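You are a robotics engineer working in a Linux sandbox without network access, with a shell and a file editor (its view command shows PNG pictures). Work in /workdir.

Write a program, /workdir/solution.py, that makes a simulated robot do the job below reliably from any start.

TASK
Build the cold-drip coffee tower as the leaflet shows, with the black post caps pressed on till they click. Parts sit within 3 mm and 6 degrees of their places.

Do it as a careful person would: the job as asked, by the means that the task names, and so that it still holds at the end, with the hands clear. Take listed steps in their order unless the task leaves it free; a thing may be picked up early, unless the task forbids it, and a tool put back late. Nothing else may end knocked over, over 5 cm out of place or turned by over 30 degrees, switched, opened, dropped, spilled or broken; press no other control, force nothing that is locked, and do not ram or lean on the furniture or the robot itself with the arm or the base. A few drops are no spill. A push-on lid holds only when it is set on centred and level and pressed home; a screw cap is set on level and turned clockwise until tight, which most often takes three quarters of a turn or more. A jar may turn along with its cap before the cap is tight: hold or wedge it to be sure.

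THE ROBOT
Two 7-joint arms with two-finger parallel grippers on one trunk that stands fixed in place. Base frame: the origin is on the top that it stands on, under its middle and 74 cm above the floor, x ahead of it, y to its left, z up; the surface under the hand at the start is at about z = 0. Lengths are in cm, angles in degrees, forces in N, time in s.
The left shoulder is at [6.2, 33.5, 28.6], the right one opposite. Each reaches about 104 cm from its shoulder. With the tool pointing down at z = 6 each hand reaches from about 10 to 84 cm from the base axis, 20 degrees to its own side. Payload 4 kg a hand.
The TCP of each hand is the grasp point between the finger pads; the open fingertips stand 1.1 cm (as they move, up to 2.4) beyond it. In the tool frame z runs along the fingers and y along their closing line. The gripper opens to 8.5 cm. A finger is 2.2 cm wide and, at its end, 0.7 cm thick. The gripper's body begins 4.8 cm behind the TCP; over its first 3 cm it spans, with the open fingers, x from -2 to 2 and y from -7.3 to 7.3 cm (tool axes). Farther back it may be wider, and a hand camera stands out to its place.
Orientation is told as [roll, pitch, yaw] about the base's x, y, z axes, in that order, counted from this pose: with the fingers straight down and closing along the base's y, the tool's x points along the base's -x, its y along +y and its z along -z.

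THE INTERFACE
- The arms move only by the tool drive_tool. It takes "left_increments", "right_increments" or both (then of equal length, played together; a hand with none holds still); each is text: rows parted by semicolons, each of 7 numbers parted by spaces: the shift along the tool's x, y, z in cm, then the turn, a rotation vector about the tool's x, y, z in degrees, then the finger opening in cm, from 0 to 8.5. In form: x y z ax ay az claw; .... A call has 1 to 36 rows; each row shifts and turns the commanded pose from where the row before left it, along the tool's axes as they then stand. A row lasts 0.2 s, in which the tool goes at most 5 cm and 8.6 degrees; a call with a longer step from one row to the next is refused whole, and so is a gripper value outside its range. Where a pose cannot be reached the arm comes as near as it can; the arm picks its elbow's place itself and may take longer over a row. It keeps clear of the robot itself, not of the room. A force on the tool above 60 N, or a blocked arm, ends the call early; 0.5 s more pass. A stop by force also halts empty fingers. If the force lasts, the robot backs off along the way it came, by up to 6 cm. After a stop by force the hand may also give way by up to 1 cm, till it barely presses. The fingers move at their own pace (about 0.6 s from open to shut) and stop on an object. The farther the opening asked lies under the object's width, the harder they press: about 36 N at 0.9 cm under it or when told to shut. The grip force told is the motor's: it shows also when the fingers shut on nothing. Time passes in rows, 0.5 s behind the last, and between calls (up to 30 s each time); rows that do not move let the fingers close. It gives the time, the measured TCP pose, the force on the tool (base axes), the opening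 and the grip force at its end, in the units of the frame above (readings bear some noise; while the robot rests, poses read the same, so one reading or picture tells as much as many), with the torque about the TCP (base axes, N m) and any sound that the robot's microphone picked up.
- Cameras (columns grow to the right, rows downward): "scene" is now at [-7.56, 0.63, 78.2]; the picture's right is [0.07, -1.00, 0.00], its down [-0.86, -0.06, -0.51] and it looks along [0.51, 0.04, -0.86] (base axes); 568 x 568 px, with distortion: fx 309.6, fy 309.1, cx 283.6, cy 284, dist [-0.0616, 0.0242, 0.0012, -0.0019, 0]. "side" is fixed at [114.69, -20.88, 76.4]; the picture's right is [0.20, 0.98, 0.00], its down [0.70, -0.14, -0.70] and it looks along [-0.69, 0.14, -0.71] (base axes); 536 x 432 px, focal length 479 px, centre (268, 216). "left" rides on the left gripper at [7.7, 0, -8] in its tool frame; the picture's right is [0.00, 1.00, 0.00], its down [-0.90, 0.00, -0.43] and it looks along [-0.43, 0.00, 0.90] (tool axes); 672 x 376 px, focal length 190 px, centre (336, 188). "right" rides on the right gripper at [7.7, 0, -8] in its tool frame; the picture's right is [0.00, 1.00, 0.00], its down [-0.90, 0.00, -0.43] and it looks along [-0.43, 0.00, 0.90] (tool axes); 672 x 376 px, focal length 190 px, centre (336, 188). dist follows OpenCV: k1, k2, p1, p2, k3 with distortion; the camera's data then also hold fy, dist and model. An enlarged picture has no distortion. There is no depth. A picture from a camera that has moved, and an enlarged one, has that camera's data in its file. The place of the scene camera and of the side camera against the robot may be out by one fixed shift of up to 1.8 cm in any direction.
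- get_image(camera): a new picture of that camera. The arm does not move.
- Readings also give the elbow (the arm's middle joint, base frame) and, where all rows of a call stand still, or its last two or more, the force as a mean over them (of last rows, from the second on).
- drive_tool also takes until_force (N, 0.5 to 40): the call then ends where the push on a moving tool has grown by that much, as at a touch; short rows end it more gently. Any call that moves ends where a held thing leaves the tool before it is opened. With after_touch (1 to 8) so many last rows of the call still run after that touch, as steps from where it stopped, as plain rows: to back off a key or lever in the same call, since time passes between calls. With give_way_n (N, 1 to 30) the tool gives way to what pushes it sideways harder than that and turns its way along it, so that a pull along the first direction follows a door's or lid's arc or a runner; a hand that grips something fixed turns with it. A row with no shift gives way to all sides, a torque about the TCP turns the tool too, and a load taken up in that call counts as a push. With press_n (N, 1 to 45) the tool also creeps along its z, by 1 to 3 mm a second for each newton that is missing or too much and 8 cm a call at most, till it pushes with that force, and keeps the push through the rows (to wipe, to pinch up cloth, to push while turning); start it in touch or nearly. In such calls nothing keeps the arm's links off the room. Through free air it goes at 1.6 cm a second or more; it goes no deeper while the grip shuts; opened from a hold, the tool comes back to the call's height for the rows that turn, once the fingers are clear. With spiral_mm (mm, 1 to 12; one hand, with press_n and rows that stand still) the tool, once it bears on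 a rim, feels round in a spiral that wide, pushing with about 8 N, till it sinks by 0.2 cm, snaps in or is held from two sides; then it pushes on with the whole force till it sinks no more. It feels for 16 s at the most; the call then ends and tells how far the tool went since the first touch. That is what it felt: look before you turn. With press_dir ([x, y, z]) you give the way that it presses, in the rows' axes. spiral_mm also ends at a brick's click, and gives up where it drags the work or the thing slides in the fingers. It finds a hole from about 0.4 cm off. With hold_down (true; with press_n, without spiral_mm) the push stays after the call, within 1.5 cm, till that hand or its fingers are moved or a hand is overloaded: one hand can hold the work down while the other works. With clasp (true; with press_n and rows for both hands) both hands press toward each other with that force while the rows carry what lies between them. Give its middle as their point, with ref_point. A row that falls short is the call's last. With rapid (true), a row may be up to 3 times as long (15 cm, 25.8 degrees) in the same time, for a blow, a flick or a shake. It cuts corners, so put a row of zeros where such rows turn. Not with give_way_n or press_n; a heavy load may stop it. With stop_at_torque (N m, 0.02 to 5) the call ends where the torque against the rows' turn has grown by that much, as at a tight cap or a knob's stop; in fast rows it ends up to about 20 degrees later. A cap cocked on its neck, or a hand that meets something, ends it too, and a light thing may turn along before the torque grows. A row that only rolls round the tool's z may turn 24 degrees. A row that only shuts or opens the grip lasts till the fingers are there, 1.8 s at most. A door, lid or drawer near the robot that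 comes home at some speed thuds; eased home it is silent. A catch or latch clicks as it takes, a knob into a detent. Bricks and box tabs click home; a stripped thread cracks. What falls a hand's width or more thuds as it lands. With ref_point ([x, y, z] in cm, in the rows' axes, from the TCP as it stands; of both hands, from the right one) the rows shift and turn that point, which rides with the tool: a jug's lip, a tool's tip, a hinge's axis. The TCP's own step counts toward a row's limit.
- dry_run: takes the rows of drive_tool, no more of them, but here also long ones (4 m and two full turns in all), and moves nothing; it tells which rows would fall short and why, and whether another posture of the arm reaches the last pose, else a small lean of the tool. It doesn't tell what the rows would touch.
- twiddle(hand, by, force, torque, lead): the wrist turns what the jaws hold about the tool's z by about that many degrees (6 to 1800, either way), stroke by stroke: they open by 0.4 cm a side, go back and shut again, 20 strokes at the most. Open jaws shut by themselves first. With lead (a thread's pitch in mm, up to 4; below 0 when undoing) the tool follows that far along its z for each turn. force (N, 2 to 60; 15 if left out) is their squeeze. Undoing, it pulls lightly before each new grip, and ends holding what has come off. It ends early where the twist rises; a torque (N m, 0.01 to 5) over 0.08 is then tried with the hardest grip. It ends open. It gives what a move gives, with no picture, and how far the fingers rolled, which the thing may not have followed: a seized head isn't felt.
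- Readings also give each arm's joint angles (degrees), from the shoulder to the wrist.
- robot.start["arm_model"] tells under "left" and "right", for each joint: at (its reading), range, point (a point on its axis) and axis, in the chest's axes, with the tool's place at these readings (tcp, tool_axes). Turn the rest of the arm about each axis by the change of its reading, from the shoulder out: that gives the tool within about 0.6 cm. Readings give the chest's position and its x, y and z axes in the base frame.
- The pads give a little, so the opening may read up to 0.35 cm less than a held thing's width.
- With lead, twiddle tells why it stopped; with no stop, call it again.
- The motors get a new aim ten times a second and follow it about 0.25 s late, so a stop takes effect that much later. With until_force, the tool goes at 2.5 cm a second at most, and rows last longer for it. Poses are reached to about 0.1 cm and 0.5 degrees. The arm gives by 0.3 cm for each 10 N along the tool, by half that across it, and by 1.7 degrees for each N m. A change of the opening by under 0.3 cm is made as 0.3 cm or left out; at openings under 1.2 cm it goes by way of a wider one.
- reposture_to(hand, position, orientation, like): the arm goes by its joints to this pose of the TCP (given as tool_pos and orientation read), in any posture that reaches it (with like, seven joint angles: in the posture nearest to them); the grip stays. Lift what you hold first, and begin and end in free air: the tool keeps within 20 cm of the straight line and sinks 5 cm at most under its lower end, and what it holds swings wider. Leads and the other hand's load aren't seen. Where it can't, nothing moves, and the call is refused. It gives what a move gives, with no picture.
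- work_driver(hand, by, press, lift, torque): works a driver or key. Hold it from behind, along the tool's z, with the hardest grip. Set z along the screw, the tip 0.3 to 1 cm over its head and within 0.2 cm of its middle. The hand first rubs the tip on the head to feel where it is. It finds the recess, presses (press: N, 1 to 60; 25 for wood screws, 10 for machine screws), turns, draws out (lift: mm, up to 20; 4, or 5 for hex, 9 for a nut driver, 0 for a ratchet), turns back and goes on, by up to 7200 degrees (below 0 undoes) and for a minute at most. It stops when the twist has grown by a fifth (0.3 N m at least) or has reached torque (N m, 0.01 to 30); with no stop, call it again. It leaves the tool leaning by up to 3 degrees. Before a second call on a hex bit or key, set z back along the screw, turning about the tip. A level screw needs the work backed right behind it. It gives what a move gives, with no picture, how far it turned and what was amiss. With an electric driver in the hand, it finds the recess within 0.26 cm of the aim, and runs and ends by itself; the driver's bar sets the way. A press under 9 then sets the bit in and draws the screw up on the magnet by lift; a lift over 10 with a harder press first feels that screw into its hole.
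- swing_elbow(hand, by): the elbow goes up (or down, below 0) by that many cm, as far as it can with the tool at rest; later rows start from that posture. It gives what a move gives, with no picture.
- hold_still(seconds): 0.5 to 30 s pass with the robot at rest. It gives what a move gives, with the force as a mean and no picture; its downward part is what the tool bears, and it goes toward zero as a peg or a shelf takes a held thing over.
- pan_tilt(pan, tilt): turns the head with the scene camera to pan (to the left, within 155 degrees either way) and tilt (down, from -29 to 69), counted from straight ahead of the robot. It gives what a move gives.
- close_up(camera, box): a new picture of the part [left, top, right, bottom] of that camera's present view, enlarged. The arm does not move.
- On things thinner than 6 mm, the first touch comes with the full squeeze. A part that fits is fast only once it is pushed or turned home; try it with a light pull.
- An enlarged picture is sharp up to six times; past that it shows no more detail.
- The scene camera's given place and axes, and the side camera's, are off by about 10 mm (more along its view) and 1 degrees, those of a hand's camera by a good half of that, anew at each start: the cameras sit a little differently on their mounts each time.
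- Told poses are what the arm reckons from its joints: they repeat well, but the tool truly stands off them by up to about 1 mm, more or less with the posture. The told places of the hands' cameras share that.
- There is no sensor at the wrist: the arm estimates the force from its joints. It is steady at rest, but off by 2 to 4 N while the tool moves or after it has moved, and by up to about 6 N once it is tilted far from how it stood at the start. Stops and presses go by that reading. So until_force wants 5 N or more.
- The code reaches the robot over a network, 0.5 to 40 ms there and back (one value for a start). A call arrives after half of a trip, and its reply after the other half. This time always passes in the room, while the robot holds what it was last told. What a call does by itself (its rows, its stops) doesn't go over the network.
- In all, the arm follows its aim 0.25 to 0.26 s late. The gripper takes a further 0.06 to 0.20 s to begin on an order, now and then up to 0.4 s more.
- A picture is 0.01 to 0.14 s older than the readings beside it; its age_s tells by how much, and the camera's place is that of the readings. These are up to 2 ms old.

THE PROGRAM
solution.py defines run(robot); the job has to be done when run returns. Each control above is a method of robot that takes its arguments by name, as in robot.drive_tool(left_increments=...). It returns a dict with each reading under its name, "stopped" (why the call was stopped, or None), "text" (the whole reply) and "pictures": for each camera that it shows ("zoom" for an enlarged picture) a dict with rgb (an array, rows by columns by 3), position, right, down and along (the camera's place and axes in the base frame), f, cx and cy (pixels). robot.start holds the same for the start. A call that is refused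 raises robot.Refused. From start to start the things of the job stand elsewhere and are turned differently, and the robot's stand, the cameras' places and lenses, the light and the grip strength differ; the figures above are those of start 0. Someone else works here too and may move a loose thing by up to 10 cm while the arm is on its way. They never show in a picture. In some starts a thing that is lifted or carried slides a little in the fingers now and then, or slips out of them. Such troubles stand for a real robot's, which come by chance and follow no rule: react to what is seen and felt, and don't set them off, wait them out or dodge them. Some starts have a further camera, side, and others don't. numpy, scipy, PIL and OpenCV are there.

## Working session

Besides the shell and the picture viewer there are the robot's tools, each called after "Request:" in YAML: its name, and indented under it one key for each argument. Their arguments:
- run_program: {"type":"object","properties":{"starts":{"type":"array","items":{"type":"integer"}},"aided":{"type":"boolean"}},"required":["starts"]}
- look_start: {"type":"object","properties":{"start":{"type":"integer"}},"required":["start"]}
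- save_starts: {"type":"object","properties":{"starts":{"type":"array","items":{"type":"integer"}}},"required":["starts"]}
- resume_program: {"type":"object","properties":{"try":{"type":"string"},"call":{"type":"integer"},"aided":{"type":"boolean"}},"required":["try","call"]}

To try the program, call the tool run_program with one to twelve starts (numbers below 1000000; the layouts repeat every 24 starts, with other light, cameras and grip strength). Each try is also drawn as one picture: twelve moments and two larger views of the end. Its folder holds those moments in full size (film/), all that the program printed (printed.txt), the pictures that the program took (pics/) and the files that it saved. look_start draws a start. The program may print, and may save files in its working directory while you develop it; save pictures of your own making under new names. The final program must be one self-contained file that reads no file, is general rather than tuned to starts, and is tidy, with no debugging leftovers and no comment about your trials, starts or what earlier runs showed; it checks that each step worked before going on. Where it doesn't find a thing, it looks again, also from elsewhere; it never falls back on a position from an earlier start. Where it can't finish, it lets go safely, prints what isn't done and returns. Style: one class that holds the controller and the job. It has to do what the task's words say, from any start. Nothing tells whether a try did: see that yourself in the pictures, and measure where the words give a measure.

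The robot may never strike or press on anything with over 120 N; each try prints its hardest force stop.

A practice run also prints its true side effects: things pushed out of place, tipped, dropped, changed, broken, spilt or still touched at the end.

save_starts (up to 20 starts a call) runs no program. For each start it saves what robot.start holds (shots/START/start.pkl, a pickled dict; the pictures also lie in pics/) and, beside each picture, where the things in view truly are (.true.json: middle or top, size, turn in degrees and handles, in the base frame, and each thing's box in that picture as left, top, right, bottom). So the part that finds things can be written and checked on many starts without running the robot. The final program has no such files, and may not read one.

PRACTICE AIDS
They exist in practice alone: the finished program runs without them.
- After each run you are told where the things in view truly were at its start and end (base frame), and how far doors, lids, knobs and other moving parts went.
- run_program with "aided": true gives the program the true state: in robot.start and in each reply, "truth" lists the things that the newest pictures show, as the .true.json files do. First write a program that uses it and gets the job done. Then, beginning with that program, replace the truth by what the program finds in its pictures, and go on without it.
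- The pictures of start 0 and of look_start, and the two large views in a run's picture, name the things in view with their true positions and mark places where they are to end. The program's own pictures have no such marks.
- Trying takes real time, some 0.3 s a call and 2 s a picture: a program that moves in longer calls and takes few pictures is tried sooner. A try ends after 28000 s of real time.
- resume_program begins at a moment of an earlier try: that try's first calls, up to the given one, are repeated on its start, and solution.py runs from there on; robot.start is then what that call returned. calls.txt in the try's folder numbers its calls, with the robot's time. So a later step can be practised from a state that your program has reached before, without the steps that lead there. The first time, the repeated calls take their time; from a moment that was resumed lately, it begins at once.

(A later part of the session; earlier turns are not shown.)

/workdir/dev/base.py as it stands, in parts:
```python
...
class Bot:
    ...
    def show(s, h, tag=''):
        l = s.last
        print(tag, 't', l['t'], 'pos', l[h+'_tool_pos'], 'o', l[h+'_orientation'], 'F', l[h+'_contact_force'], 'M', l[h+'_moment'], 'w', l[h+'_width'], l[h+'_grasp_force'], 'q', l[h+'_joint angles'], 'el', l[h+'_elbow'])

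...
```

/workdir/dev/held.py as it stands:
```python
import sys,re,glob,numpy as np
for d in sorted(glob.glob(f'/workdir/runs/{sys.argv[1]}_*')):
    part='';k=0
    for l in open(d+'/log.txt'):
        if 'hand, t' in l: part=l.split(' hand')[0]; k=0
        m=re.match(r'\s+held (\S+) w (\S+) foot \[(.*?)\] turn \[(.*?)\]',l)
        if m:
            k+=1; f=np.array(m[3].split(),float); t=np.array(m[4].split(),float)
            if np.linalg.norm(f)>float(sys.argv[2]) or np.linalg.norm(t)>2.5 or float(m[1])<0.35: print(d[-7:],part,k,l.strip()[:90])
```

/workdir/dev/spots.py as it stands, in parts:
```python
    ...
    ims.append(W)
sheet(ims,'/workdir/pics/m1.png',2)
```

```bash
cat /tmp/bash_jobs.1000/67c14c738237/stdout | cut -c1-220
```

```text
('carafe', 0) 0:0 0:0 0:0 0:0  0:0 0:0 0:0 0:0
('carafe', 102) 0:12 0:9 0:15 0:14  0:15 0:10 0:15 0:12
('carafe', 180) FAIL0 FAIL0b 1:12 1:12  1:9 1:9 1:9 1:9
('walnut post', 90) 0:15 FAIL0 0:11 0:12 0:17 0:17 0:14 0:15 0:13 FAIL0t 0:15 0:12  0:12 FAIL0 FAIL0t 0:13 FAIL0 FAIL0 FAIL0t FAIL0 FAIL0t FAIL0 FAIL0t FAIL0
('walnut shelf', 0) 0:1 FAIL0t 0:1 0:3  0:5 0:4 FAIL0t 0:1
('brewing cup', 0) 0:0 0:0 0:0 0:0  0:0 0:0 0:0 0:0
('brewing cup', 90) 0:10 0:9 0:10 0:9  FAIL0t 0:10 0:13 0:9
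('brewing cup', 180) 1:8 1:8 1:10 1:10  1:8 1:8 1:7 1:7
('steel filter', 0) 0:2 0:1 0:1 0:1  0:1 0:1 0:1 0:1
('steel filter', 104) FAIL0 1:1 1:3 1:3  0:13 FAIL0 FAIL0 1:1
('steel filter', 180) 2:1 2:1 2:3 2:3  2:1 2:1 2:1 2:1
('brass post', 90) 0:16 0:16 0:16 FAIL0t 0:12 0:17 0:14 0:16 0:18 0:26 0:18 0:13  0:25 0:17 0:13 0:15 0:16 FAIL0tb 0:16 0:23 FAIL0t 0:10 0:14 0:13
('maple shelf', 0) 0:1 0:1 0:1 0:1  0:1 0:1 0:1 0:1
('post cap', 0) 0:2 0:5 0:1 0:2 0:1 0:1 0:2 0:1 FAIL0tb 0:3 0:1 0:2  0:2 0:7 0:5 0:6 FAIL0tb 0:1 0:2 0:2 0:5 0:12 0:1 FAIL0tb
('post cap', 90) 0:18 FAIL0tb 1:18 1:18 0:17 0:18 FAIL0t FAIL0tb 1:5 0:18 FAIL0tb 1:17  0:17 0:15 1:17 1:17 1:17 0:14 1:19 1:19 FAIL0tb FAIL0tb 0:17 1:17
('post cap', 159) 1:18 1:18 1:18 1:18 1:18 FAIL0b 1:18 1:18 1:16 FAIL0 1:16 FAIL0  1:17 1:17 1:17 FAIL0b 1:17 1:17 FAIL0tb FAIL0b 1:17 1:17 1:17 1:17
('post cap', 180) 1:18 1:18 1:18 1:18 1:18 1:18 1:19 1:18 1:16 1:17 1:16 1:16  1:17 1:17 1:13 1:17 1:14 1:17 1:19 1:19 1:17 1:17 1:17 1:17
('brass dripper', 56) 0:5 0:4 0:6 0:7  0:5 0:6 0:15 0:14
('brass dripper', 180) FAIL0 FAIL0b FAIL0 FAIL0b  FAIL0b FAIL0 FAIL0 FAIL0
('water funnel', 90) 0:9 0:11 0:8 0:9  0:10 0:14 0:10 0:8
('water funnel', 180) FAIL0 FAIL0 FAIL0 FAIL0  FAIL0 FAIL0 FAIL0 FAIL0
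('funnel lid', 0) 0:0 0:0 0:0 0:0  0:0 0:0 0:0 0:0
('funnel lid', 140) 0:24 0:22 0:22 0:33  0:22 0:24 0:20 0:21
('funnel lid', 180) FAIL0 FAIL0 FAIL0 FAIL0  FAIL0 FAIL0 FAIL0 FAIL0
```

Request:
run_program:
  starts: [26,31,35,37,38,39,40,42]
  aided: true

```text
start 26: the program ran to its end; ended at 881 s after 696 calls; force stops 0; side effects: none; picture: runs/018_start26/film.png
truly, at the start (base frame, cm): coffee tower base middle [46.4, 3.7, 1.3], turned 66.0 degrees; walnut post middle [44.5, -36.0, 7.8], turned 90.0 degrees; brass post middle [38.0, -33.3, 6.6], turned 90.0 degrees; walnut post middle [44.5, -30.5, 7.8], turned 90.0 degrees; brass post middle [38.0, -27.8, 6.6], turned 90.0 degrees; walnut post middle [44.5, -25.0, 7.8], turned 90.0 degrees; brass post middle [38.0, -22.3, 6.6], turned 90.0 degrees; walnut shelf middle [56.8, -30.9, 2.5], turned 90.0 degrees; maple shelf middle [54.2, -20.5, 2.5], turned 150.0 degrees; coffee carafe middle [57.6, 23.6, 5.2], turned 118.0 degrees; brewing cup middle [45.6, 34.5, 5.0], turned 89.0 degrees; steel filter middle [36.9, 14.5, 1.4], turned 178.0 degrees; brass dripper middle [46.8, 27.8, 3.2], turned -76.0 degrees; water funnel middle [51.5, 54.2, 4.4], turned -117.0 degrees; funnel lid middle [62.5, 49.2, 2.1], turned 133.0 degrees; post cap middle [45.0, -19.0, 2.3], turned 0.0 degrees
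truly, at the end (base frame, cm): coffee tower base middle [46.4, 3.7, 1.3], turned 66.0 degrees; walnut post middle [40.4, 6.3, 7.5], turned 180.0 degrees; brass post middle [51.8, 7.5, 18.7], turned 135.0 degrees; walnut post middle [51.7, 7.5, 7.5], turned 115.0 degrees; brass post middle [47.1, -2.8, 18.7], turned 60.0 degrees; walnut post middle [47.0, -2.9, 7.5], turned 59.0 degrees; brass post middle [40.4, 6.4, 18.7], turned 90.0 degrees; walnut shelf middle [46.5, 2.0, 12.2], turned -174.0 degrees; maple shelf middle [46.5, 2.1, 23.2], turned -174.0 degrees; coffee carafe middle [46.3, 3.8, 6.2], turned 88.0 degrees; brewing cup middle [46.4, 3.7, 14.9], turned 59.0 degrees; steel filter middle [46.4, 3.6, 16.7], turned -171.0 degrees; brass dripper middle [46.4, 3.7, 23.3], turned -121.0 degrees; water funnel middle [46.4, 3.7, 28.4], turned -172.0 degrees; funnel lid middle [46.5, 3.8, 33.6], turned 67.0 degrees; post cap middle [40.4, 6.4, 24.8], turned -15.0 degrees
Setback at the post cap: the post cap has been moved
The tower is built.
built 17 real 1648 s

start 31: the program ran to its end; ended at 711 s after 645 calls; force stops 0; side effects: none; picture: runs/018_start31/film.png
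truly, at the start (base frame, cm): coffee tower base middle [39.7, -0.9, 1.3], turned 93.0 degrees; walnut post middle [39.5, -41.0, 7.8], turned 90.0 degrees; brass post middle [33.0, -38.3, 6.6], turned 90.0 degrees; walnut post middle [39.5, -35.5, 7.8], turned 90.0 degrees; brass post middle [33.0, -32.8, 6.6], turned 90.0 degrees; walnut post middle [39.5, -30.0, 7.8], turned 90.0 degrees; brass post middle [33.0, -27.3, 6.6], turned 90.0 degrees; walnut shelf middle [51.8, -35.9, 2.5], turned 90.0 degrees; maple shelf middle [49.2, -25.5, 2.5], turned 150.0 degrees; coffee carafe middle [36.0, 19.4, 5.2], turned -31.0 degrees; brewing cup middle [44.1, 29.7, 5.0], turned 88.0 degrees; steel filter middle [52.5, 23.4, 4.8], turned 69.0 degrees; brass dripper middle [37.6, 29.9, 3.2], turned 91.0 degrees; water funnel middle [46.2, 49.0, 4.4], turned 10.0 degrees; funnel lid middle [57.7, 11.8, 1.6], turned 47.0 degrees; post cap middle [40.0, -24.0, 2.3], turned 0.0 degrees
truly, at the end (base frame, cm): coffee tower base middle [39.8, -0.9, 1.3], turned 93.0 degrees; walnut post middle [39.5, -41.0, 7.8], turned 90.0 degrees; brass post middle [33.0, -38.3, 6.6], turned 90.0 degrees; walnut post middle [33.2, -1.3, 7.5], turned -165.0 degrees; brass post middle [42.8, 5.2, 8.2], turned 75.0 degrees; walnut post middle [43.4, -6.4, 7.5], turned 120.0 degrees; brass post middle [33.0, -27.3, 6.6], turned 90.0 degrees; walnut shelf middle [51.8, -35.9, 2.5], turned 90.0 degrees; maple shelf middle [49.2, -25.5, 2.5], turned 150.0 degrees; coffee carafe middle [39.7, -0.9, 6.2], turned -46.0 degrees; brewing cup middle [44.1, 29.7, 5.0], turned 88.0 degrees; steel filter middle [52.5, 23.4, 4.8], turned 69.0 degrees; brass dripper middle [37.6, 29.9, 3.2], turned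 91.0 degrees; water funnel middle [46.2, 49.0, 4.4], turned 10.0 degrees; funnel lid middle [57.7, 11.8, 1.6], turned 47.0 degrees; post cap middle [40.0, -24.0, 2.3], turned 0.0 degrees
Setback at the walnut post: the walnut post does not sit in its place
Setback at the walnut post: no walnut post is in sight and reach
Setback at the walnut post: no walnut post is in sight and reach
Setback at the walnut post: no walnut post is in sight and reach
Setback at the walnut post: no walnut post is in sight and reach
Setback at the walnut post: no walnut post is in sight and reach
Setback at the walnut post: no walnut post is in sight and reach
Setback at the walnut post: no walnut post is in sight and reach
Not built in: walnut post, walnut shelf, brewing cup, steel filter, brass post, brass post, brass post, maple shelf, post cap, post cap, post cap, brass dripper, water funnel, funnel lid
built 3 real 1740 s

start 35: the program ran to its end; ended at 1086 s after 915 calls; force stops 0; side effects: drip high0 is still touched; picture: runs/018_start35/film.png
truly, at the start (base frame, cm): coffee tower base middle [46.3, -2.2, 1.3], turned 82.0 degrees; walnut post middle [44.5, -45.6, 7.8], turned 92.0 degrees; brass post middle [37.9, -43.1, 6.6], turned 92.0 degrees; walnut post middle [44.3, -40.1, 7.8], turned 92.0 degrees; brass post middle [37.8, -37.6, 6.6], turned 92.0 degrees; walnut post middle [44.2, -34.6, 7.8], turned 92.0 degrees; brass post middle [37.6, -32.2, 6.6], turned 92.0 degrees; walnut shelf middle [56.7, -40.2, 2.5], turned 92.0 degrees; maple shelf middle [53.7, -29.9, 2.5], turned 152.0 degrees; coffee carafe middle [38.7, 13.0, 5.2], turned -89.0 degrees; brewing cup middle [46.4, 26.2, 5.0], turned 93.0 degrees; steel filter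 middle [36.0, 28.7, 4.8], turned -66.0 degrees; brass dripper middle [50.1, 19.6, 3.2], turned 5.0 degrees; water funnel middle [36.7, 37.3, 5.6], turned -76.0 degrees; funnel lid middle [66.4, 19.8, 2.3], turned 3.0 degrees; post cap middle [44.5, -28.6, 2.3], turned 2.0 degrees
truly, at the end (base frame, cm): coffee tower base middle [46.3, -2.2, 1.3], turned 82.0 degrees; walnut post middle [39.8, -1.3, 7.5], turned -158.0 degrees; brass post middle [46.3, -44.7, 36.0], turned 54.0 degrees; walnut post middle [48.8, -8.3, 7.5], turned -157.0 degrees; brass post middle [50.3, 3.0, 18.7], turned -178.0 degrees; walnut post middle [50.4, 3.0, 7.5], turned 123.0 degrees; brass post middle [39.8, -1.3, 18.7], turned 137.0 degrees; walnut shelf middle [44.6, -2.0, 12.2], turned 82.0 degrees; maple shelf middle [53.7, -29.9, 2.5], turned 152.0 degrees; coffee carafe middle [46.2, -2.1, 6.2], turned -69.0 degrees; brewing cup middle [46.2, -2.2, 14.9], turned 64.0 degrees; steel filter middle [46.2, -2.2, 16.7], turned -111.0 degrees; brass dripper middle [50.1, 19.6, 3.2], turned 5.0 degrees; water funnel middle [36.7, 37.3, 5.6], turned -76.0 degrees; funnel lid middle [66.4, 19.8, 2.3], turned 3.0 degrees; post cap middle [44.5, -28.6, 2.3], turned 2.0 degrees
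Setback at the carafe: stopped in row 4 (left hand): the held thing left the tool; the commanded pose is now the measured one
Setback at the brass post: stopped in row 9 (right hand): the held thing left the tool; the commanded pose is now the measured one
Setback at the brass post: the fingers did not close on the brass post
Setback at the brass post: the brass post does not go into its seat
Setback at the brass post: the brass post is not in the fingers
Setback at the brass post: the right hand finds no free way
Setback at the brass post: the walnut shelf is not where it was
Setback at the brass post: the right hand finds no free way
Setback at the brass post: the walnut shelf is not where it was
The hands are not clear: the right hand finds no free way
Not built in: brass post, maple shelf, post cap, post cap, post cap, brass dripper, water funnel, funnel lid
built 9 real 2178 s

start 37: the program ran to its end; ended at 801 s after 625 calls; force stops 0; side effects: none; picture: runs/018_start37/film.png
truly, at the start (base frame, cm): coffee tower base middle [45.8, -8.4, 1.3], turned 85.0 degrees; walnut post middle [44.5, -46.0, 7.8], turned 90.0 degrees; brass post middle [38.0, -43.3, 6.6], turned 90.0 degrees; walnut post middle [44.5, -40.5, 7.8], turned 90.0 degrees; brass post middle [38.0, -37.8, 6.6], turned 90.0 degrees; walnut post middle [44.5, -35.0, 7.8], turned 90.0 degrees; brass post middle [38.0, -32.3, 6.6], turned 90.0 degrees; walnut shelf middle [56.8, -40.9, 2.5], turned 90.0 degrees; maple shelf middle [54.2, -30.5, 2.5], turned 150.0 degrees; coffee carafe middle [41.4, 17.8, 5.2], turned 180.0 degrees; brewing cup middle [48.1, 27.1, 5.0], turned 92.0 degrees; steel filter middle [37.3, 7.7, 3.6], turned -4.0 degrees; brass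 dripper middle [57.1, 22.8, 3.2], turned 172.0 degrees; water funnel middle [64.6, 26.8, 5.6], turned 113.0 degrees; funnel lid middle [48.9, 42.3, 1.8], turned -55.0 degrees; post cap middle [45.0, -29.0, 2.3], turned 0.0 degrees
truly, at the end (base frame, cm): coffee tower base middle [45.8, -8.4, 1.3], turned 85.0 degrees; walnut post middle [39.2, -7.7, 7.5], turned 180.0 degrees; brass post middle [49.5, -2.9, 18.7], turned 180.0 degrees; walnut post middle [48.5, -14.4, 7.5], turned 135.0 degrees; brass post middle [39.3, -7.7, 18.7], turned -164.0 degrees; walnut post middle [49.5, -3.0, 7.5], turned 120.0 degrees; brass post middle [48.5, -14.4, 18.7], turned 120.0 degrees; walnut shelf middle [44.1, -8.2, 12.2], turned 85.0 degrees; maple shelf middle [46.5, -9.9, 23.2], turned -155.0 degrees; coffee carafe middle [45.7, -8.3, 6.2], turned 164.0 degrees; brewing cup middle [45.8, -8.4, 14.9], turned 48.0 degrees; steel filter middle [45.7, -8.4, 16.7], turned -5.0 degrees; brass dripper middle [45.8, -8.4, 23.3], turned 127.0 degrees; water funnel middle [45.8, -8.3, 28.4], turned 82.0 degrees; funnel lid middle [45.8, -8.3, 33.6], turned 165.0 degrees; post cap middle [49.5, -2.9, 24.8], turned 59.0 degrees
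The tower is built.
built 17 real 1291 s

start 38: the program ran to its end; ended at 811 s after 621 calls; force stops 0; side effects: none; picture: runs/018_start38/film.png
truly, at the start (base frame, cm): coffee tower base middle [42.3, -1.1, 1.3], turned 101.0 degrees; walnut post middle [45.0, -45.9, 7.8], turned 95.0 degrees; brass post middle [38.3, -43.7, 6.6], turned 95.0 degrees; walnut post middle [44.6, -40.4, 7.8], turned 95.0 degrees; brass post middle [37.9, -38.2, 6.6], turned 95.0 degrees; walnut post middle [44.2, -34.9, 7.8], turned 95.0 degrees; brass post middle [37.5, -32.7, 6.6], turned 95.0 degrees; walnut shelf middle [56.9, -39.8, 2.5], turned 95.0 degrees; maple shelf middle [53.5, -29.7, 2.5], turned 155.0 degrees; coffee carafe middle [38.6, 15.1, 5.2], turned 7.0 degrees; brewing cup middle [47.4, 27.8, 5.0], turned 86.0 degrees; steel filter middle [58.5, 20.0, 4.8], turned 5.0 degrees; brass dripper middle [58.8, 26.4, 3.5], turned 86.0 degrees; water funnel middle [59.0, 35.8, 5.6], turned -75.0 degrees; funnel lid middle [60.7, 11.1, 2.2], turned 81.0 degrees; post cap middle [44.2, -28.9, 2.3], turned 5.0 degrees
truly, at the end (base frame, cm): coffee tower base middle [42.3, -1.1, 1.3], turned 101.0 degrees; walnut post middle [35.8, -2.2, 7.5], turned -161.0 degrees; brass post middle [44.5, 5.1, 18.7], turned -160.0 degrees; walnut post middle [46.6, -6.0, 7.5], turned 155.0 degrees; brass post middle [35.9, -2.2, 18.7], turned -160.0 degrees; walnut post middle [44.5, 5.1, 7.5], turned 140.0 degrees; brass post middle [46.6, -6.0, 18.7], turned 125.0 degrees; walnut shelf middle [40.6, -1.3, 12.2], turned 101.0 degrees; maple shelf middle [43.4, -2.3, 23.2], turned -140.0 degrees; coffee carafe middle [42.3, -1.0, 6.2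], turned -8.0 degrees; brewing cup middle [42.2, -1.0, 14.9], turned 57.0 degrees; steel filter middle [42.2, -1.0, 16.7], turned -25.0 degrees; brass dripper middle [42.3, -1.0, 23.3], turned 56.0 degrees; water funnel middle [42.2, -1.0, 28.4], turned -120.0 degrees; funnel lid middle [42.3, -1.1, 33.6], turned 75.0 degrees; post cap middle [35.9, -2.2, 24.8], turned 95.0 degrees
The tower is built.
built 17 real 1341 s

start 39: the program ran to its end; ended at 859 s after 686 calls; force stops 0; side effects: none; picture: runs/018_start39/film.png
truly, at the start (base frame, cm): coffee tower base middle [42.8, -6.2, 1.3], turned 86.0 degrees; walnut post middle [45.4, -46.2, 7.8], turned 92.0 degrees; brass post middle [38.8, -43.8, 6.6], turned 92.0 degrees; walnut post middle [45.2, -40.7, 7.8], turned 92.0 degrees; brass post middle [38.6, -38.3, 6.6], turned 92.0 degrees; walnut post middle [45.0, -35.3, 7.8], turned 92.0 degrees; brass post middle [38.5, -32.8, 6.6], turned 92.0 degrees; walnut shelf middle [57.6, -40.7, 2.5], turned 92.0 degrees; maple shelf middle [54.6, -30.5, 2.5], turned 152.0 degrees; coffee carafe middle [39.2, 15.4, 5.2], turned 99.0 degrees; brewing cup middle [46.1, 25.8, 5.0], turned 96.0 degrees; steel filter middle [56.3, 15.3, 4.8], turned 23.0 degrees; brass dripper middle [56.0, 22.4, 3.2], turned 5.0 degrees; water funnel middle [43.5, 46.2, 2.9], turned 5.0 degrees; funnel lid middle [57.2, 38.6, 2.8], turned 176.0 degrees; post cap middle [45.3, -29.2, 2.3], turned 2.0 degrees
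truly, at the end (base frame, cm): coffee tower base middle [42.8, -6.2, 1.3], turned 86.0 degrees; walnut post middle [36.2, -5.7, 7.5], turned -150.0 degrees; brass post middle [46.4, -0.7, 18.7], turned -163.0 degrees; walnut post middle [45.7, -12.1, 7.5], turned -148.0 degrees; brass post middle [36.2, -5.7, 18.7], turned -163.0 degrees; walnut post middle [46.4, -0.7, 7.5], turned 122.0 degrees; brass post middle [45.7, -12.1, 18.7], turned 122.0 degrees; walnut shelf middle [41.1, -6.1, 12.2], turned 86.0 degrees; maple shelf middle [43.5, -7.7, 23.2], turned -154.0 degrees; coffee carafe middle [42.8, -6.2, 6.2], turned 84.0 degrees; brewing cup middle [42.7, -6.2, 14.9], turned 52.0 degrees; steel filter middle [42.7, -6.1, 16.7], turned -6.0 degrees; brass dripper middle [42.7, -6.2, 23.3], turned -10.0 degrees; water funnel middle [42.8, -6.2, 28.4], turned -101.0 degrees; funnel lid middle [42.8, -6.2, 33.6], turned 110.0 degrees; post cap middle [46.4, -0.7, 24.8], turned 32.0 degrees
Setback at the water funnel: the left hand falls short
The tower is built.
built 17 real 1244 s

start 40: the program ran to its end; ended at 797 s after 612 calls; force stops 0; side effects: none; picture: runs/018_start40/film.png
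truly, at the start (base frame, cm): coffee tower base middle [45.3, -5.1, 1.3], turned 92.0 degrees; walnut post middle [44.5, -46.0, 7.8], turned 90.0 degrees; brass post middle [38.0, -43.3, 6.6], turned 90.0 degrees; walnut post middle [44.5, -40.5, 7.8], turned 90.0 degrees; brass post middle [38.0, -37.8, 6.6], turned 90.0 degrees; walnut post middle [44.5, -35.0, 7.8], turned 90.0 degrees; brass post middle [38.0, -32.3, 6.6], turned 90.0 degrees; walnut shelf middle [56.8, -40.9, 2.5], turned 90.0 degrees; maple shelf middle [54.2, -30.5, 2.5], turned 150.0 degrees; coffee carafe middle [41.9, 9.7, 4.6], turned 170.0 degrees; brewing cup middle [47.0, 25.5, 5.0], turned 90.0 degrees; steel filter middle [52.8, 12.4, 4.8], turned -153.0 degrees; brass dripper middle [38.6, 20.6, 3.2], turned 49.0 degrees; water funnel middle [45.5, 42.5, 4.4], turned -57.0 degrees; funnel lid middle [63.7, 39.2, 2.4], turned 171.0 degrees; post cap middle [45.0, -29.0, 2.3], turned 0.0 degrees
truly, at the end (base frame, cm): coffee tower base middle [45.4, -5.1, 1.3], turned 92.0 degrees; walnut post middle [38.8, -5.3, 7.5], turned -165.0 degrees; brass post middle [48.5, 0.7, 18.7], turned -180.0 degrees; walnut post middle [48.9, -10.7, 7.5], turned 180.0 degrees; brass post middle [38.8, -5.3, 18.7], turned -165.0 degrees; walnut post middle [48.5, 0.7, 7.5], turned 120.0 degrees; brass post middle [48.9, -10.8, 18.7], turned 120.0 degrees; walnut shelf middle [43.8, -5.2, 12.2], turned 92.0 degrees; maple shelf middle [46.3, -6.5, 23.2], turned -148.0 degrees; coffee carafe middle [45.4, -5.1, 6.2], turned 170.0 degrees; brewing cup middle [45.4, -5.1, 14.9], turned 45.0 degrees; steel filter middle [45.4, -5.1, 16.7], turned 177.0 degrees; brass dripper middle [45.3, -5.1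, 23.3], turned 5.0 degrees; water funnel middle [45.3, -5.1, 28.4], turned -118.0 degrees; funnel lid middle [45.3, -5.2, 33.6], turned 77.0 degrees; post cap middle [48.5, 0.7, 24.8], turned -15.0 degrees
The tower is built.
built 17 real 1363 s

start 42: the program ran to its end; ended at 1131 s after 966 calls; force stops 0; side effects: none; picture: runs/018_start42/film.png
truly, at the start (base frame, cm): coffee tower base middle [43.1, -1.4, 1.3], turned 80.0 degrees; walnut post middle [45.6, -46.0, 7.8], turned 97.0 degrees; brass post middle [38.8, -44.2, 6.6], turned 97.0 degrees; walnut post middle [44.9, -40.6, 7.8], turned 97.0 degrees; brass post middle [38.1, -38.7, 6.6], turned 97.0 degrees; walnut post middle [44.1, -35.1, 7.8], turned 97.0 degrees; brass post middle [37.3, -33.3, 6.6], turned 97.0 degrees; walnut shelf middle [57.1, -39.4, 2.5], turned 97.0 degrees; maple shelf middle [53.2, -29.4, 2.5], turned 157.0 degrees; coffee carafe middle [37.0, 18.1, 5.2], turned -44.0 degrees; brewing cup middle [46.9, 28.0, 5.0], turned 96.0 degrees; steel filter middle [59.2, 8.7, 3.6], turned -13.0 degrees; brass dripper middle [56.1, 24.9, 3.2], turned 173.0 degrees; water funnel middle [43.2, 38.1, 5.6], turned 106.0 degrees; funnel lid middle [66.9, 23.9, 2.3], turned -9.0 degrees; post cap middle [43.9, -29.1, 2.3], turned 7.0 degrees
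truly, at the end (base frame, cm): coffee tower base middle [43.1, -1.4, 1.3], turned 80.0 degrees; walnut post middle [36.6, -0.3, 7.5], turned -146.0 degrees; brass post middle [38.8, -0.2, 19.0], turned 99.0 degrees; walnut post middle [45.4, -7.6, 7.5], turned -157.0 degrees; brass post middle [45.3, -7.6, 18.7], turned -172.0 degrees; walnut post middle [47.3, 3.7, 7.5], turned 143.0 degrees; brass post middle [47.3, 3.7, 18.7], turned 143.0 degrees; walnut shelf middle [43.7, -3.0, 12.2], turned -160.0 degrees; maple shelf middle [53.1, -29.4, 2.5], turned 157.0 degrees; coffee carafe middle [43.0, -1.3, 6.2], turned -59.0 degrees; brewing cup middle [43.1, -1.4, 14.9], turned 64.0 degrees; steel filter middle [43.2, -1.4, 16.7], turned -44.0 degrees; brass dripper middle [56.1, 24.9, 3.2], turned 173.0 degrees; water funnel middle [43.2, 38.1, 5.6], turned 106.0 degrees; funnel lid middle [66.9, 23.9, 2.3], turned -9.0 degrees; post cap middle [43.9, -29.1, 2.3], turned 7.0 degrees
Setback at the maple shelf: the brass post is not where it was
Setback at the brass post: the fingers did not close on the brass post
Setback at the brass post: the fingers did not close on the brass post
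Setback at the brass post: the brass post has gone from its place
Setback at the brass post: the brass post has gone from its place
Setback at the brass post: the fingers did not close on the brass post
Setback at the brass post: the brass post has been moved
Setback at the brass post: the brass post has gone from its place
Setback at the brass post: the fingers did not close on the brass post
Not built in: brass post, maple shelf, post cap, post cap, post cap, brass dripper, water funnel, funnel lid
built 9 real 2121 s
```

```bash
cd /workdir; cat > dev/show.sh <<'EOF'
#!/bin/bash
# show.sh run from-pattern n : log without stock lists
grep -v "^   [a-z ]* \[.*tilt [0-9.]* [0-9.]* *$" /workdir/runs/$1/log.txt | grep -v "settle\|^stock\|^spots\|TRUE" | grep -m1 -B${4:-14} -A$3 "$2" | cut -c1-150
EOF
chmod +x dev/show.sh; echo == 31; sed -n '4,24p' runs/018_start31/log.txt | cut -c1-100;  dev/show.sh 018_start31 SETBACK 3; echo == 42;  dev/show.sh 018_start42 "SETBACK" 12 50 | grep -v "confirm"
```

```text
== 31
leaflet leaflet [26.58 -3.77 13.32] tilt 0.1 0.70
spots [56, 33, 17, 2, 0]
stock 
   walnut shelf [ 53.36 -35.96   2.57] tilt 0.3 0.77 
   post cap [ 34.43 -21.55   2.31] tilt 0.8 0.71 
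   maple shelf [ 49.86 -24.17   2.57] tilt 0.3 0.69 
   post cap [ 39.88 -24.06   2.3 ] tilt 0.8 0.68 
   funnel lid [57.45 11.93  1.6 ] tilt 0.3 0.68 
   water funnel [46.03 49.08  4.51] tilt 0.1 0.67 
   brass dripper [37.4  30.03  3.2 ] tilt 0.9 0.67 
   post cap [ 39.89 -19.06   2.28] tilt 1.7 0.65 
   steel filter [52.32 23.48  4.9 ] tilt 0.2 0.62 
   carafe [35.78 19.49  5.27] tilt 0.4 0.59 
   brass post [ 32.9  -27.33   6.62] tilt 0.1 0.55 
   brewing cup [43.91 29.86  5.04] tilt 0.2 0.54 
   brass post [ 39.4  -41.02   8.38] tilt 0.4 0.52 
   brass post [ 32.87 -38.34   6.54] tilt 0.1 0.52 
   walnut post [ 39.37 -30.04   7.85] tilt 0.2 0.51 
   walnut post [ 39.38 -35.54   7.88] tilt 0.1 0.49 
   walnut post [ 32.92 -32.84   6.42] tilt 0.2 0.35
@call 82 troubled False real 187
   pressing [42.83  4.91 11.08] [-1.8, 0.7, 5.5]
   pressed to {'spiral_mm': 4} [-0.01 -0.04  0.4 ] [-1.2, 1.0, 2.3]
   bearer base [39.64 -1.    1.33] tilt 0.1 0.57 moved [0.01 0.02 0.01]
   held 0.52 w 2.0 foot [ 0.09 -0.   -0.06] turn [ 0.1  0.8 -0. ]
   held 0.54 w 2.0 foot [ 0.06 -0.02  0.03] turn [ 0.1  0.4 -0. ]
   touch at [-0.06 -0.02  0.41] [-0.2, -2.0, 7.7] lean 4
   held 0.50 w 2.0 foot [ 0.03 -0.   -0.01] turn [-0.1  0.2  0. ]
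   pressing [42.93  5.17 11.14] [-1.8, -4.0, 24.3]
   pressed to {} [0.17 0.23 0.46] [0.0, -1.9, 12.2]
   held 0.43 w 2.0 foot [-0.1   0.02  0.08] turn [ 0.  -0.8  0. ]
   pressing [42.89  5.22 11.09] [-1.6, -0.8, 6.6]
   pressed to {'spiral_mm': 4} [0.01 0.18 0.29] [-1.3, -1.3, 3.2]
   check 0.66 [0.1  0.26 0.27] tilt 0.1
   bearer base [39.64 -0.99  1.34] tilt 0.3 0.49 moved [0.   0.01 0.01]
SETBACK the walnut post does not sit in its place 341.5
@call 231 troubled True real 537
base [39.52 -0.92 -0.15] 0.35 old 0.34
@call 291 troubled False real 659
== 42
   held 0.69 w 1.28 foot [ 0.01  0.09 -0.02] turn [ 0.4  0.3 -0. ]
   bearer brewing cup [43.09 -1.47 14.9 ] tilt 0.2 0.67 moved [-0.   -0.01 -0.03]
   held 0.69 w 1.28 foot [ 0.05 -0.03  0.12] turn [ 0.2  0.3 -0. ]
   held 0.71 w 1.28 foot [ 0.01  0.02 -0.04] turn [ 0.1 -0.  -0. ]
   touch at [-0.02  0.03 -0.03] [0.4, -2.4, 1.1] lean 0
   check 0.74 [ 0.02  0.   -0.02] tilt 0.2
@call 293 troubled False real 610
brass post, right hand, t 382.3 [2.9, 11.4, 24.9, 81.3, -5.0, 88.4, 5.9]
   brass post [ 38.82 -44.15   6.54] tilt 0.2 0.81 cost 0.1 grip 0.0 pitch 0 lean 0
   grip 2.0 24.9 [0.3, -3.2, 0.4] [0.05 0.01 0.06]
   held 0.68 w 2.0 foot [ 0.03 -0.02 -0.04] turn [-0.3 -0.1 -0. ]
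   bearer walnut shelf [43.1  -1.35 12.22] tilt 0.7 0.60 moved [ 0.    0.15 -0.03]
   held 0.72 w 2.0 foot [ 0.01  0.09 -0.03] turn [ 0.  -0.2  0. ]
   held 0.73 w 2.0 foot [ 0.02 -0.02 -0.  ] turn [ 0.  -0.1  0. ]
   touch at [0.01 0.04 0.13] [0.3, -1.1, 2.9] lean 1
   check 0.80 [-0.   -0.01  0.08] tilt 0.1
@call 323 troubled False real 655
brass post, right hand, t 423.7 [43.6, 5.1, -3.4, 99.4, 0.6, 74.5, 1.5]
   brass post [ 38.09 -38.67   6.54] tilt 0.3 0.78 cost 0.1 grip 0.0 pitch 0 lean 0
   grip 1.96 24.9 [0.0, -2.3, -1.2] [0.08 0.01 0.  ]
   held 0.68 w 1.96 foot [ 0.04 -0.01 -0.09] turn [-0.4 -0.  -0. ]
   bearer walnut shelf [43.1  -1.41 12.26] tilt 0.5 0.55 moved [-0.02 -0.05  0.04]
   held 0.74 w 1.96 foot [ 0.03  0.06 -0.05] turn [ 0.1 -0.1  0. ]
   held 0.74 w 1.96 foot [ 0.02  0.02 -0.03] turn [-0.1 -0.1 -0. ]
   touch at [0.04 0.04 0.11] [1.3, -0.9, 1.7] lean 0
   check 0.84 [0.02 0.06 0.01] tilt 0.1
@call 351 troubled False real 707
brass post, right hand, t 460.4 [35.5, 8.3, 2.8, 95.7, -0.6, 75.8, -2.2]
   brass post [ 37.38 -33.25   6.58] tilt 0.2 0.81 cost 0.0 grip 0.0 pitch 0 lean 0
   grip 2.0 25.4 [-0.3, -1.7, -0.6] [-0.02  0.   -0.02]
   held 0.71 w 2.0 foot [ 0.04  0.01 -0.01] turn [-0.1 -0.1 -0. ]
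   bearer walnut shelf [43.15 -1.35 12.29] tilt 0.2 0.49 moved [0.06 0.06 0.03]
   held 0.75 w 2.0 foot [-0.02 -0.   -0.09] turn [ 0.  -0.1  0. ]
   held 0.67 w 2.0 foot [-0.01  0.03 -0.01] turn [ 0.1 -0.2  0. ]
   touch at [-0.03  0.02  0.08] [0.5, -1.5, 4.0] lean 1
   check 0.81 [-0.04  0.04 -0.08] tilt 0.1
@call 382 troubled False real 764
maple shelf, right hand, t 499.0 [39.0, 19.1, -1.0, 81.2, 0.1, 78.9, 9.0]
   maple shelf [ 53.88 -27.86   2.58] tilt 0.3 0.84 cost 0.1 grip 0.0 pitch 0 lean 0
   grip 2.56 25.0 [1.0, -1.6, -0.3] [-0.03  0.05  0.06]
   held 0.81 w 2.56 foot [ 0.06 -0.09  0.03] turn [ 0.   0.3 -0.2]
   bearer brass post [36.41 -0.4  18.7 ] tilt 1.5 0.16 moved [-0.31 -0.11  0.01]
SETBACK the brass post is not where it was 522.4
@call 401 troubled True real 792
   set down maple shelf [ 53.9  -27.82   2.53] tilt 0.4 [-0.8, -2.2, 0.0]
base [43.11 -1.42  0.07] 0.34 old 0.33
@call 466 troubled False real 880
brass post, left hand, t 568.8 [-7.6, 11.0, 10.9, 80.7, -2.0, 88.3, 2.4]
   brass post [68.97 38.18  1.24] tilt 89.8 0.51 cost 11.5 grip 5.9 pitch 45 lean 45
   grip 0.0 17.5 [-1.5, -3.6, 2.0] [-0.05  0.09 -0.04]
SETBACK the fingers did not close on the brass post 617.5
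@call 480 troubled True real 921
base [43.12 -1.42  0.06] 0.35 old 0.32
```

```bash
cd /workdir; echo == 35; dev/show.sh 018_start35 "SETBACK stopped in row 9" 62 8 | grep -v "^@\|^base"; python3 dev/held.py 018 0.3
```

```text
== 35
brass post, right hand, t 546.8 [47.9, 7.0, 8.2, 97.4, -1.7, 74.7, 10.9]
   brass post [ 37.96 -43.02   6.57] tilt 0.3 0.80 cost 0.0 grip 0.0 pitch 0 lean 0
   confirm 0.78 [-0.02  0.02  0.02]
   confirm 0.72 [-0.    0.02  0.01]
   grip 1.91 41.8 [-0.4, -0.9, 2.1] [ 0.03 -0.05  0.01]
   held 0.74 w 1.91 foot [ 0.01 -0.06 -0.03] turn [-0.4 -0.2 -0. ]
stopped: stopped in row 9 (right hand): the held thing left the tool; the commanded pose is now the measured one
   SOUND heard: thud ['heard']
SETBACK stopped in row 9 (right hand): the held thing left the tool; the commanded pose is now the measured one 565.1
brass post, right hand, t 595.3 [-8.8, 10.9, 9.8, 80.8, -2.1, 88.3, 2.6]
   brass post [68.82  8.85  1.5 ] tilt 89.5 0.49 cost 9.9 grip 3.6 pitch 30 lean 60
   confirm 0.47 [-0.02 -0.02 -0.06]
   confirm 0.37 [-0.02  0.   -0.09]
   grip 0.0 28.6 [0.4, -0.8, 1.7] [-0.04 -0.08  0.05]
SETBACK the fingers did not close on the brass post 644.4
brass post, left hand, t 675.5 [15.1, 12.2, 40.7, 81.7, -7.9, 88.7, 8.9]
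   brass post [ 34.4  -30.51   2.15] tilt 90.2 0.51 cost 14.1 grip 8.2 pitch 75 lean 15
   confirm 0.59 [ 0.01 -0.01 -0.05]
   confirm 0.58 [-0.02 -0.05 -0.05]
   grip 1.91 41.3 [-0.2, -0.2, 2.6] [-0.   -0.05  0.04]
   held 0.66 w 1.91 foot [-0.    0.01  0.03] turn [-0.  -0.2  0.1]
   bearer walnut shelf [46.19 -2.22 12.18] tilt 0.5 0.38 moved [ 0.04 -0.18 -0.11]
   held 0.70 w 1.91 foot [-0.19 -0.06  0.29] turn [ 0.  -1.8 -0.1]
   held 0.71 w 1.91 foot [-0.02 -0.05  0.01] turn [ 0.  -0.  -0.1]
   touch at [ 0.13 -0.    1.15] [0.1, -1.0, 2.7] lean 73
   held 0.71 w 1.91 foot [-0.    0.    0.02] turn [ 0.  0. -0.]
   pressing [47.03 -9.18 21.86] [-0.3, -1.3, 14.3]
   pressed to {} [0.22 0.   1.14] [-0.8, -1.2, 9.8]
   held 0.71 w 1.91 foot [0.01 0.01 0.01] turn [ 0. -0. -0.]
   pressing [47.07 -9.2  21.88] [-1.0, -1.0, 9.3]
   pressed to {'spiral_mm': 4} [0.11 0.01 1.13] [0.5, -1.1, 5.0]
   bearer walnut shelf [46.28 -2.24 12.16] tilt 0.4 0.39 moved [ 0.08 -0.02 -0.02]
   held 0.72 w 1.91 foot [-0.01 -0.    0.01] turn [ 0.  -0.  -0.2]
   held 0.72 w 1.91 foot [-0.   -0.02 -0.01] turn [-0. -0.  0.]
   touch at [ 0.02 -0.04  1.16] [0.8, -1.8, 3.2] lean 73
   held 0.72 w 1.91 foot [ 0.   -0.    0.01] turn [ 0. -0. -0.]
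   pressing [47.07 -9.32 21.79] [-2.0, 0.3, 25.1]
   pressed to {} [ 0.16 -0.01  1.17] [-0.8, -2.0, 14.0]
   held 0.71 w 1.91 foot [ 0.01 -0.03  0.02] turn [ 0. -0. -0.]
   pressing [47.02 -9.27 21.87] [-0.8, -2.6, 9.1]
   pressed to {'spiral_mm': 4} [ 0.13 -0.06  1.15] [-0.6, -2.0, 6.5]
SETBACK the brass post does not go into its seat 804.4
   set down brass post [ 34.17 -30.44   1.98] tilt 90.2 [-1.2, 0.1, 2.7]
brass post, left hand, t 871.6 [-4.7, 11.3, 14.8, 80.8, -2.8, 88.6, 3.1]
   brass post [ 34.35 -30.55   2.13] tilt 89.3 0.43 cost 16.5 grip 9.1 pitch 60 lean 29
   confirm 0.59 [-0.04 -0.04 -0.06]
   confirm 0.68 [-0.09 -0.04 -0.01]
   grip 1.91 41.8 [-0.9, 0.2, 1.6] [ 0.05 -0.01  0.02]
stopped: stopped in row 2 (left hand): the held thing left the tool; the commanded pose is now the measured one
SETBACK the brass post is not in the fingers 922.7
shift to brass post [24.   30.    2.19] tilt 90.0
brass post, right hand, t 956.7 [10.2, 11.9, 34.2, 81.3, -6.6, 88.9, 7.3]
   brass post [ 21.15 -53.66   0.98] tilt 90.1 0.76 cost 17.8 grip 11.8 pitch 105 lean 15
   confirm 0.74 [ 0.01 -0.01 -0.01]
   confirm 0.74 [-0.01  0.01  0.05]
   grip 1.95 41.9 [0.3, -0.3, 1.5] [-0.11  0.04  0.  ]
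   held 0.80 w 1.95 foot [0.02 0.04 0.02] turn [ 0.1 -0.1  0.5]
SETBACK the right hand finds no free way 999.6
start26 walnut shelf, right 2 held 0.78 w 1.76 foot [ 0.01 -0.11  0.29] turn [-0.4 -0.1  0.2]
start26 funnel lid, left 2 held 0.38 w 1.72 foot [-0.02  0.05 -0.54] turn [ 0.  -0.1 -0. ]
start26 funnel lid, left 3 held 0.49 w 1.72 foot [-0.23  0.06  0.23] turn [-0.2 -0.4 -0. ]
start35 brass post, left 2 held 0.70 w 1.91 foot [-0.19 -0.06  0.29] turn [ 0.  -1.8 -0.1]
start39 walnut shelf, right 2 held 0.76 w 1.77 foot [0.05 0.01 0.69] turn [0.5 1.9 0.1]
start39 brass dripper, left 2 held 0.72 w 3.84 foot [ 0.04 -0.04  0.36] turn [-0.   0.4 -0. ]
```

```bash
cd /workdir; cat > dev/m.py <<'EOF'
import sys,cv2,numpy as np
cols=int(sys.argv[1]); sc=float(sys.argv[2]); ims=[]
for f in sys.argv[3:]:
    im=cv2.imread(f); im=cv2.resize(im,(int(672*sc),int(672*sc*im.shape[0]/im.shape[1])),interpolation=cv2.INTER_AREA)
    cv2.putText(im,f.split('/')[-3][-7:]+' '+f.split('/')[-1][:-4],(3,12),0,0.42,(0,255,255),1); ims.append(im)
h=max(i.shape[0] for i in ims); ims=[np.pad(i,((0,h-i.shape[0]),(0,0),(0,0))) for i in ims]
while len(ims)%cols: ims.append(ims[0]*0)
cv2.imwrite('/workdir/pics/m1.png',np.vstack([np.hstack(ims[i:i+cols]) for i in range(0,len(ims),cols)]))
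EOF
ls runs/018_start31/dbg | grep near_walnutpost | tr '\n' ' '; ls runs/018_start42/dbg | sed -n '108,128p' | tr '\n' ' '; ls runs/018_start35/dbg | sed -n '108,150p' | tr '\n' ' '; ls runs/018_start42/film
```

```text
012_near_walnutpost.jpg 013_near_walnutpost.jpg 023_near_walnutpost.jpg 024_near_walnutpost.jpg 034_near_walnutpost.jpg 035_near_walnutpost.jpg 108_held_brasspost.jpg 109_check_brasspost.jpg 110_check_brasspost.jpg 111_near_mapleshelf.jpg 112_near_mapleshelf.jpg 113_confirm_mapleshelf.jpg 114_confirm_mapleshelf.jpg 115_held_mapleshelf.jpg 116_seat_brasspost.jpg 117_seat_brasspost.jpg 118_near_brasspost.jpg 119_near_brasspost.jpg 120_confirm_brasspost.jpg 121_confirm_brasspost.jpg 122_near_brasspost.jpg 123_near_brasspost.jpg 124_confirm_brasspost.jpg 125_confirm_brasspost.jpg 126_near_brasspost.jpg 127_near_brasspost.jpg 128_near_brasspost.jpg 108_confirm_brasspost.jpg 109_held_brasspost.jpg 110_near_brasspost.jpg 111_near_brasspost.jpg 112_confirm_brasspost.jpg 113_confirm_brasspost.jpg 114_near_brasspost.jpg 115_near_brasspost.jpg 116_confirm_brasspost.jpg 117_confirm_brasspost.jpg 118_held_brasspost.jpg 119_seat_walnutshelf.jpg 120_seat_walnutshelf.jpg 121_held_brasspost.jpg 122_held_brasspost.jpg 123_held_brasspost.jpg 124_held_brasspost.jpg 125_seat_walnutshelf.jpg 126_seat_walnutshelf.jpg 127_held_brasspost.jpg 128_held_brasspost.jpg 129_held_brasspost.jpg 130_held_brasspost.jpg 131_near_brasspost.jpg 132_near_brasspost.jpg 133_confirm_brasspost.jpg 134_confirm_brasspost.jpg 135_near_brasspost.jpg 136_near_brasspost.jpg 137_confirm_brasspost.jpg 138_confirm_brasspost.jpg 139_held_brasspost.jpg 140_seat_walnutshelf.jpg 141_seat_walnutshelf.jpg 142_seat_walnutshelf.jpg 143_seat_walnutshelf.jpg 00_0s.png
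01_35s.png
02_76s.png
03_127s.png
04_182s.png
05_227s.png
06_321s.png
07_409s.png
08_567s.png
09_721s.png
10_1048s.png
11_1131s.png
```

```bash
cd /workdir; A=runs/018_start31/dbg; B=runs/018_start42/dbg; C=runs/018_start35/dbg; python3 dev/m.py 3 0.75 $A/023* $A/034* $B/109* $B/116* $B/117* $B/118* $C/110* $C/114* $C/119* $C/120* $C/123* $C/140*
```

```text
(no output)
```

View /workdir/pics/m1.png

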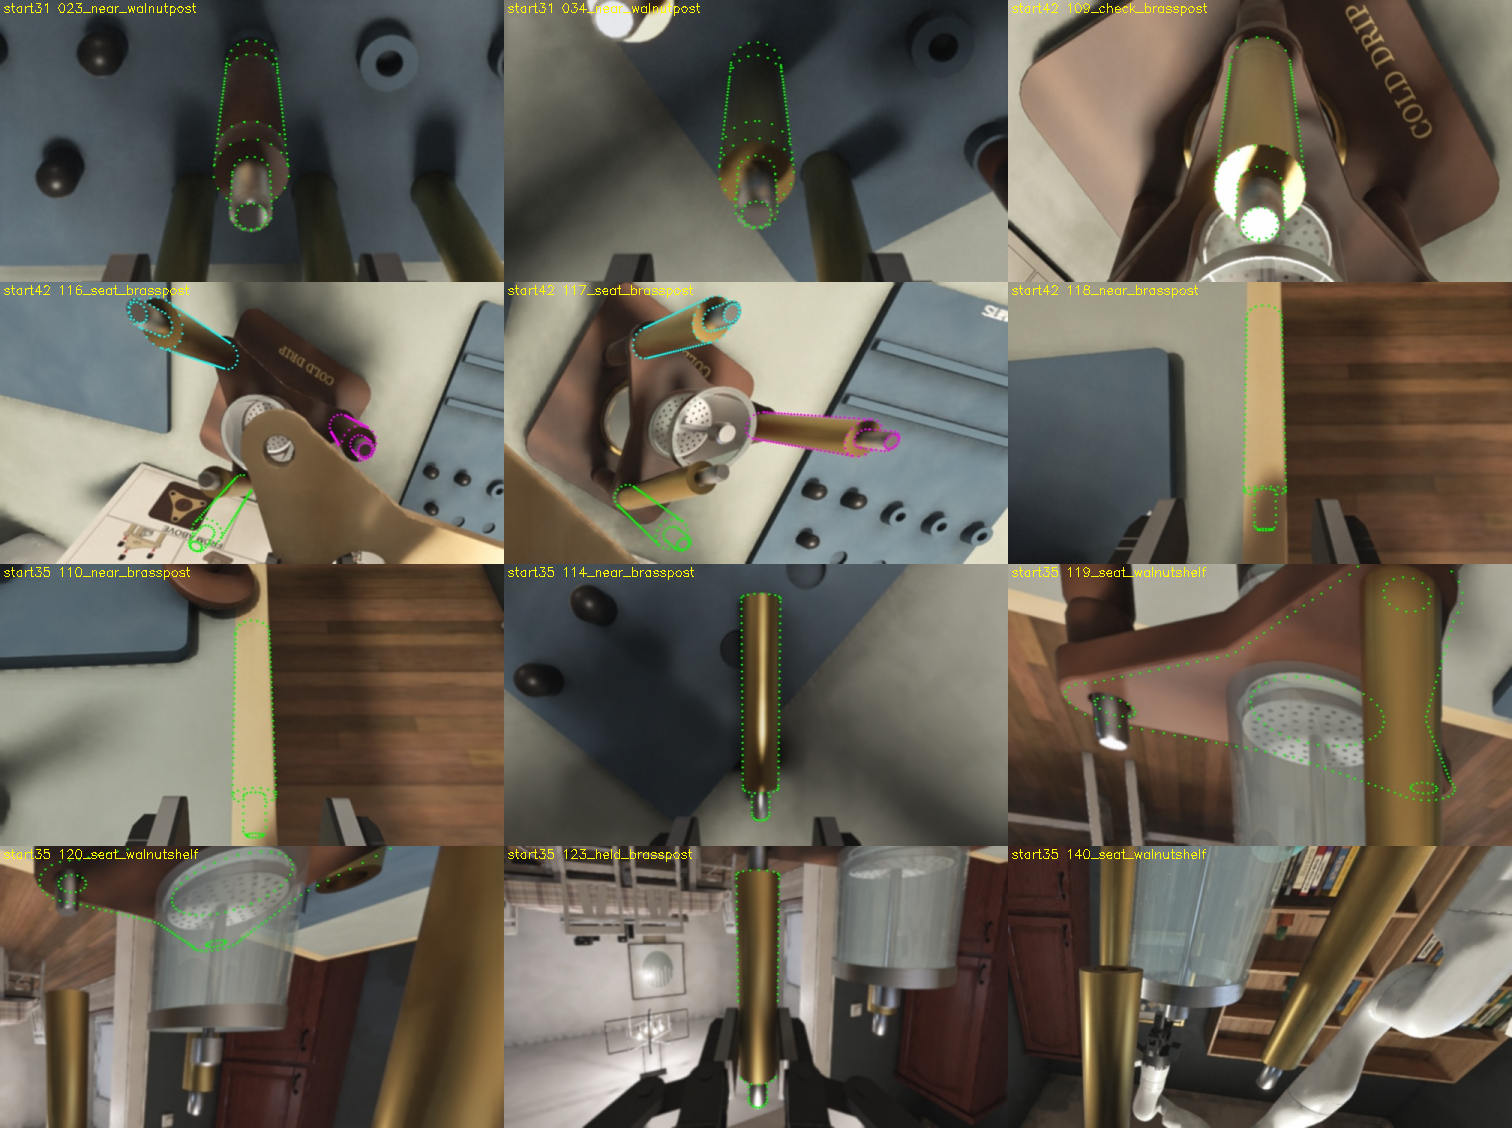

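```bash
cd /workdir; B=runs/018_start42/dbg; python3 dev/m.py 3 0.6 $(ls $B/*seat_walnutshelf* | tail -4) $B/110* $B/115*; sed -n '376,402p' runs/018_start42/calls.txt | tr '\n' ';'; grep -A22 "^maple shelf, right" runs/018_start42/log.txt | cut -c1-120 | head -24
```

```text
376 492.9 s drive_tool;377 494.2 s drive_tool;378 496.1 s drive_tool;379 497.5 s drive_tool;380 497.5 s close_up;381 499.0 s drive_tool;382 499.0 s close_up;383 503.2 s drive_tool;384 503.2 s close_up;385 504.9 s drive_tool;386 504.9 s close_up;387 506.5 s drive_tool;388 507.4 s drive_tool;389 508.3 s drive_tool;390 509.2 s drive_tool;391 509.2 s close_up;392 511.6 s drive_tool;393 511.6 s close_up;394 512.7 s drive_tool;395 514.2 s drive_tool;396 515.1 s drive_tool;397 515.1 s close_up;398 520.2 s drive_tool;399 520.2 s close_up;400 522.4 s drive_tool;401 522.4 s close_up;402 523.9 s drive_tool;maple shelf, right hand, t 499.0 [39.0, 19.1, -1.0, 81.2, 0.1, 78.9, 9.0]
   maple shelf [ 53.88 -27.86   2.58] tilt 0.3 0.84 cost 0.1 grip 0.0 pitch 0 lean 0
      settle [ 0.02 -0.04  0.05] [-0.   0.1 -0.1]
      settle [ 0.03 -0.03 -0.08] [-0.   0.1 -0.1]
      settle [-0.08  0.05 -0.  ] [ 0.4 -0.1  0.4]
   confirm 0.83 [0.02 0.   0.01]
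   confirm 0.85 [ 0.02  0.01 -0.01]
   grip 2.56 25.0 [1.0, -1.6, -0.3] [-0.03  0.05  0.06]
   held 0.81 w 2.56 foot [ 0.06 -0.09  0.03] turn [ 0.   0.3 -0.2]
   bearer brass post [36.41 -0.4  18.7 ] tilt 1.5 0.16 moved [-0.31 -0.11  0.01]
SETBACK the brass post is not where it was 522.4
@call 401 troubled True real 792
   set down maple shelf [ 53.9  -27.82   2.53] tilt 0.4 [-0.8, -2.2, 0.0]
base [43.11 -1.42  0.07] 0.34 old 0.33
spots [123, 73, 42, 20, 10]
stock 
   maple shelf [ 53.79 -27.82   2.52] tilt 0.2 0.81 
   water funnel [43.15 38.03  5.69] tilt 2.6 0.78 
   post cap [ 43.23 -24.14   2.24] tilt 1.1 0.72 
   post cap [ 38.11 -27.33   2.24] tilt 1.9 0.71 
   post cap [ 43.88 -29.09   2.24] tilt 0.8 0.70 
   brass dripper [56.09 24.89  3.26] tilt 0.1 0.69 
   funnel lid [66.89 23.85  2.49] tilt 21.2 0.62 
```

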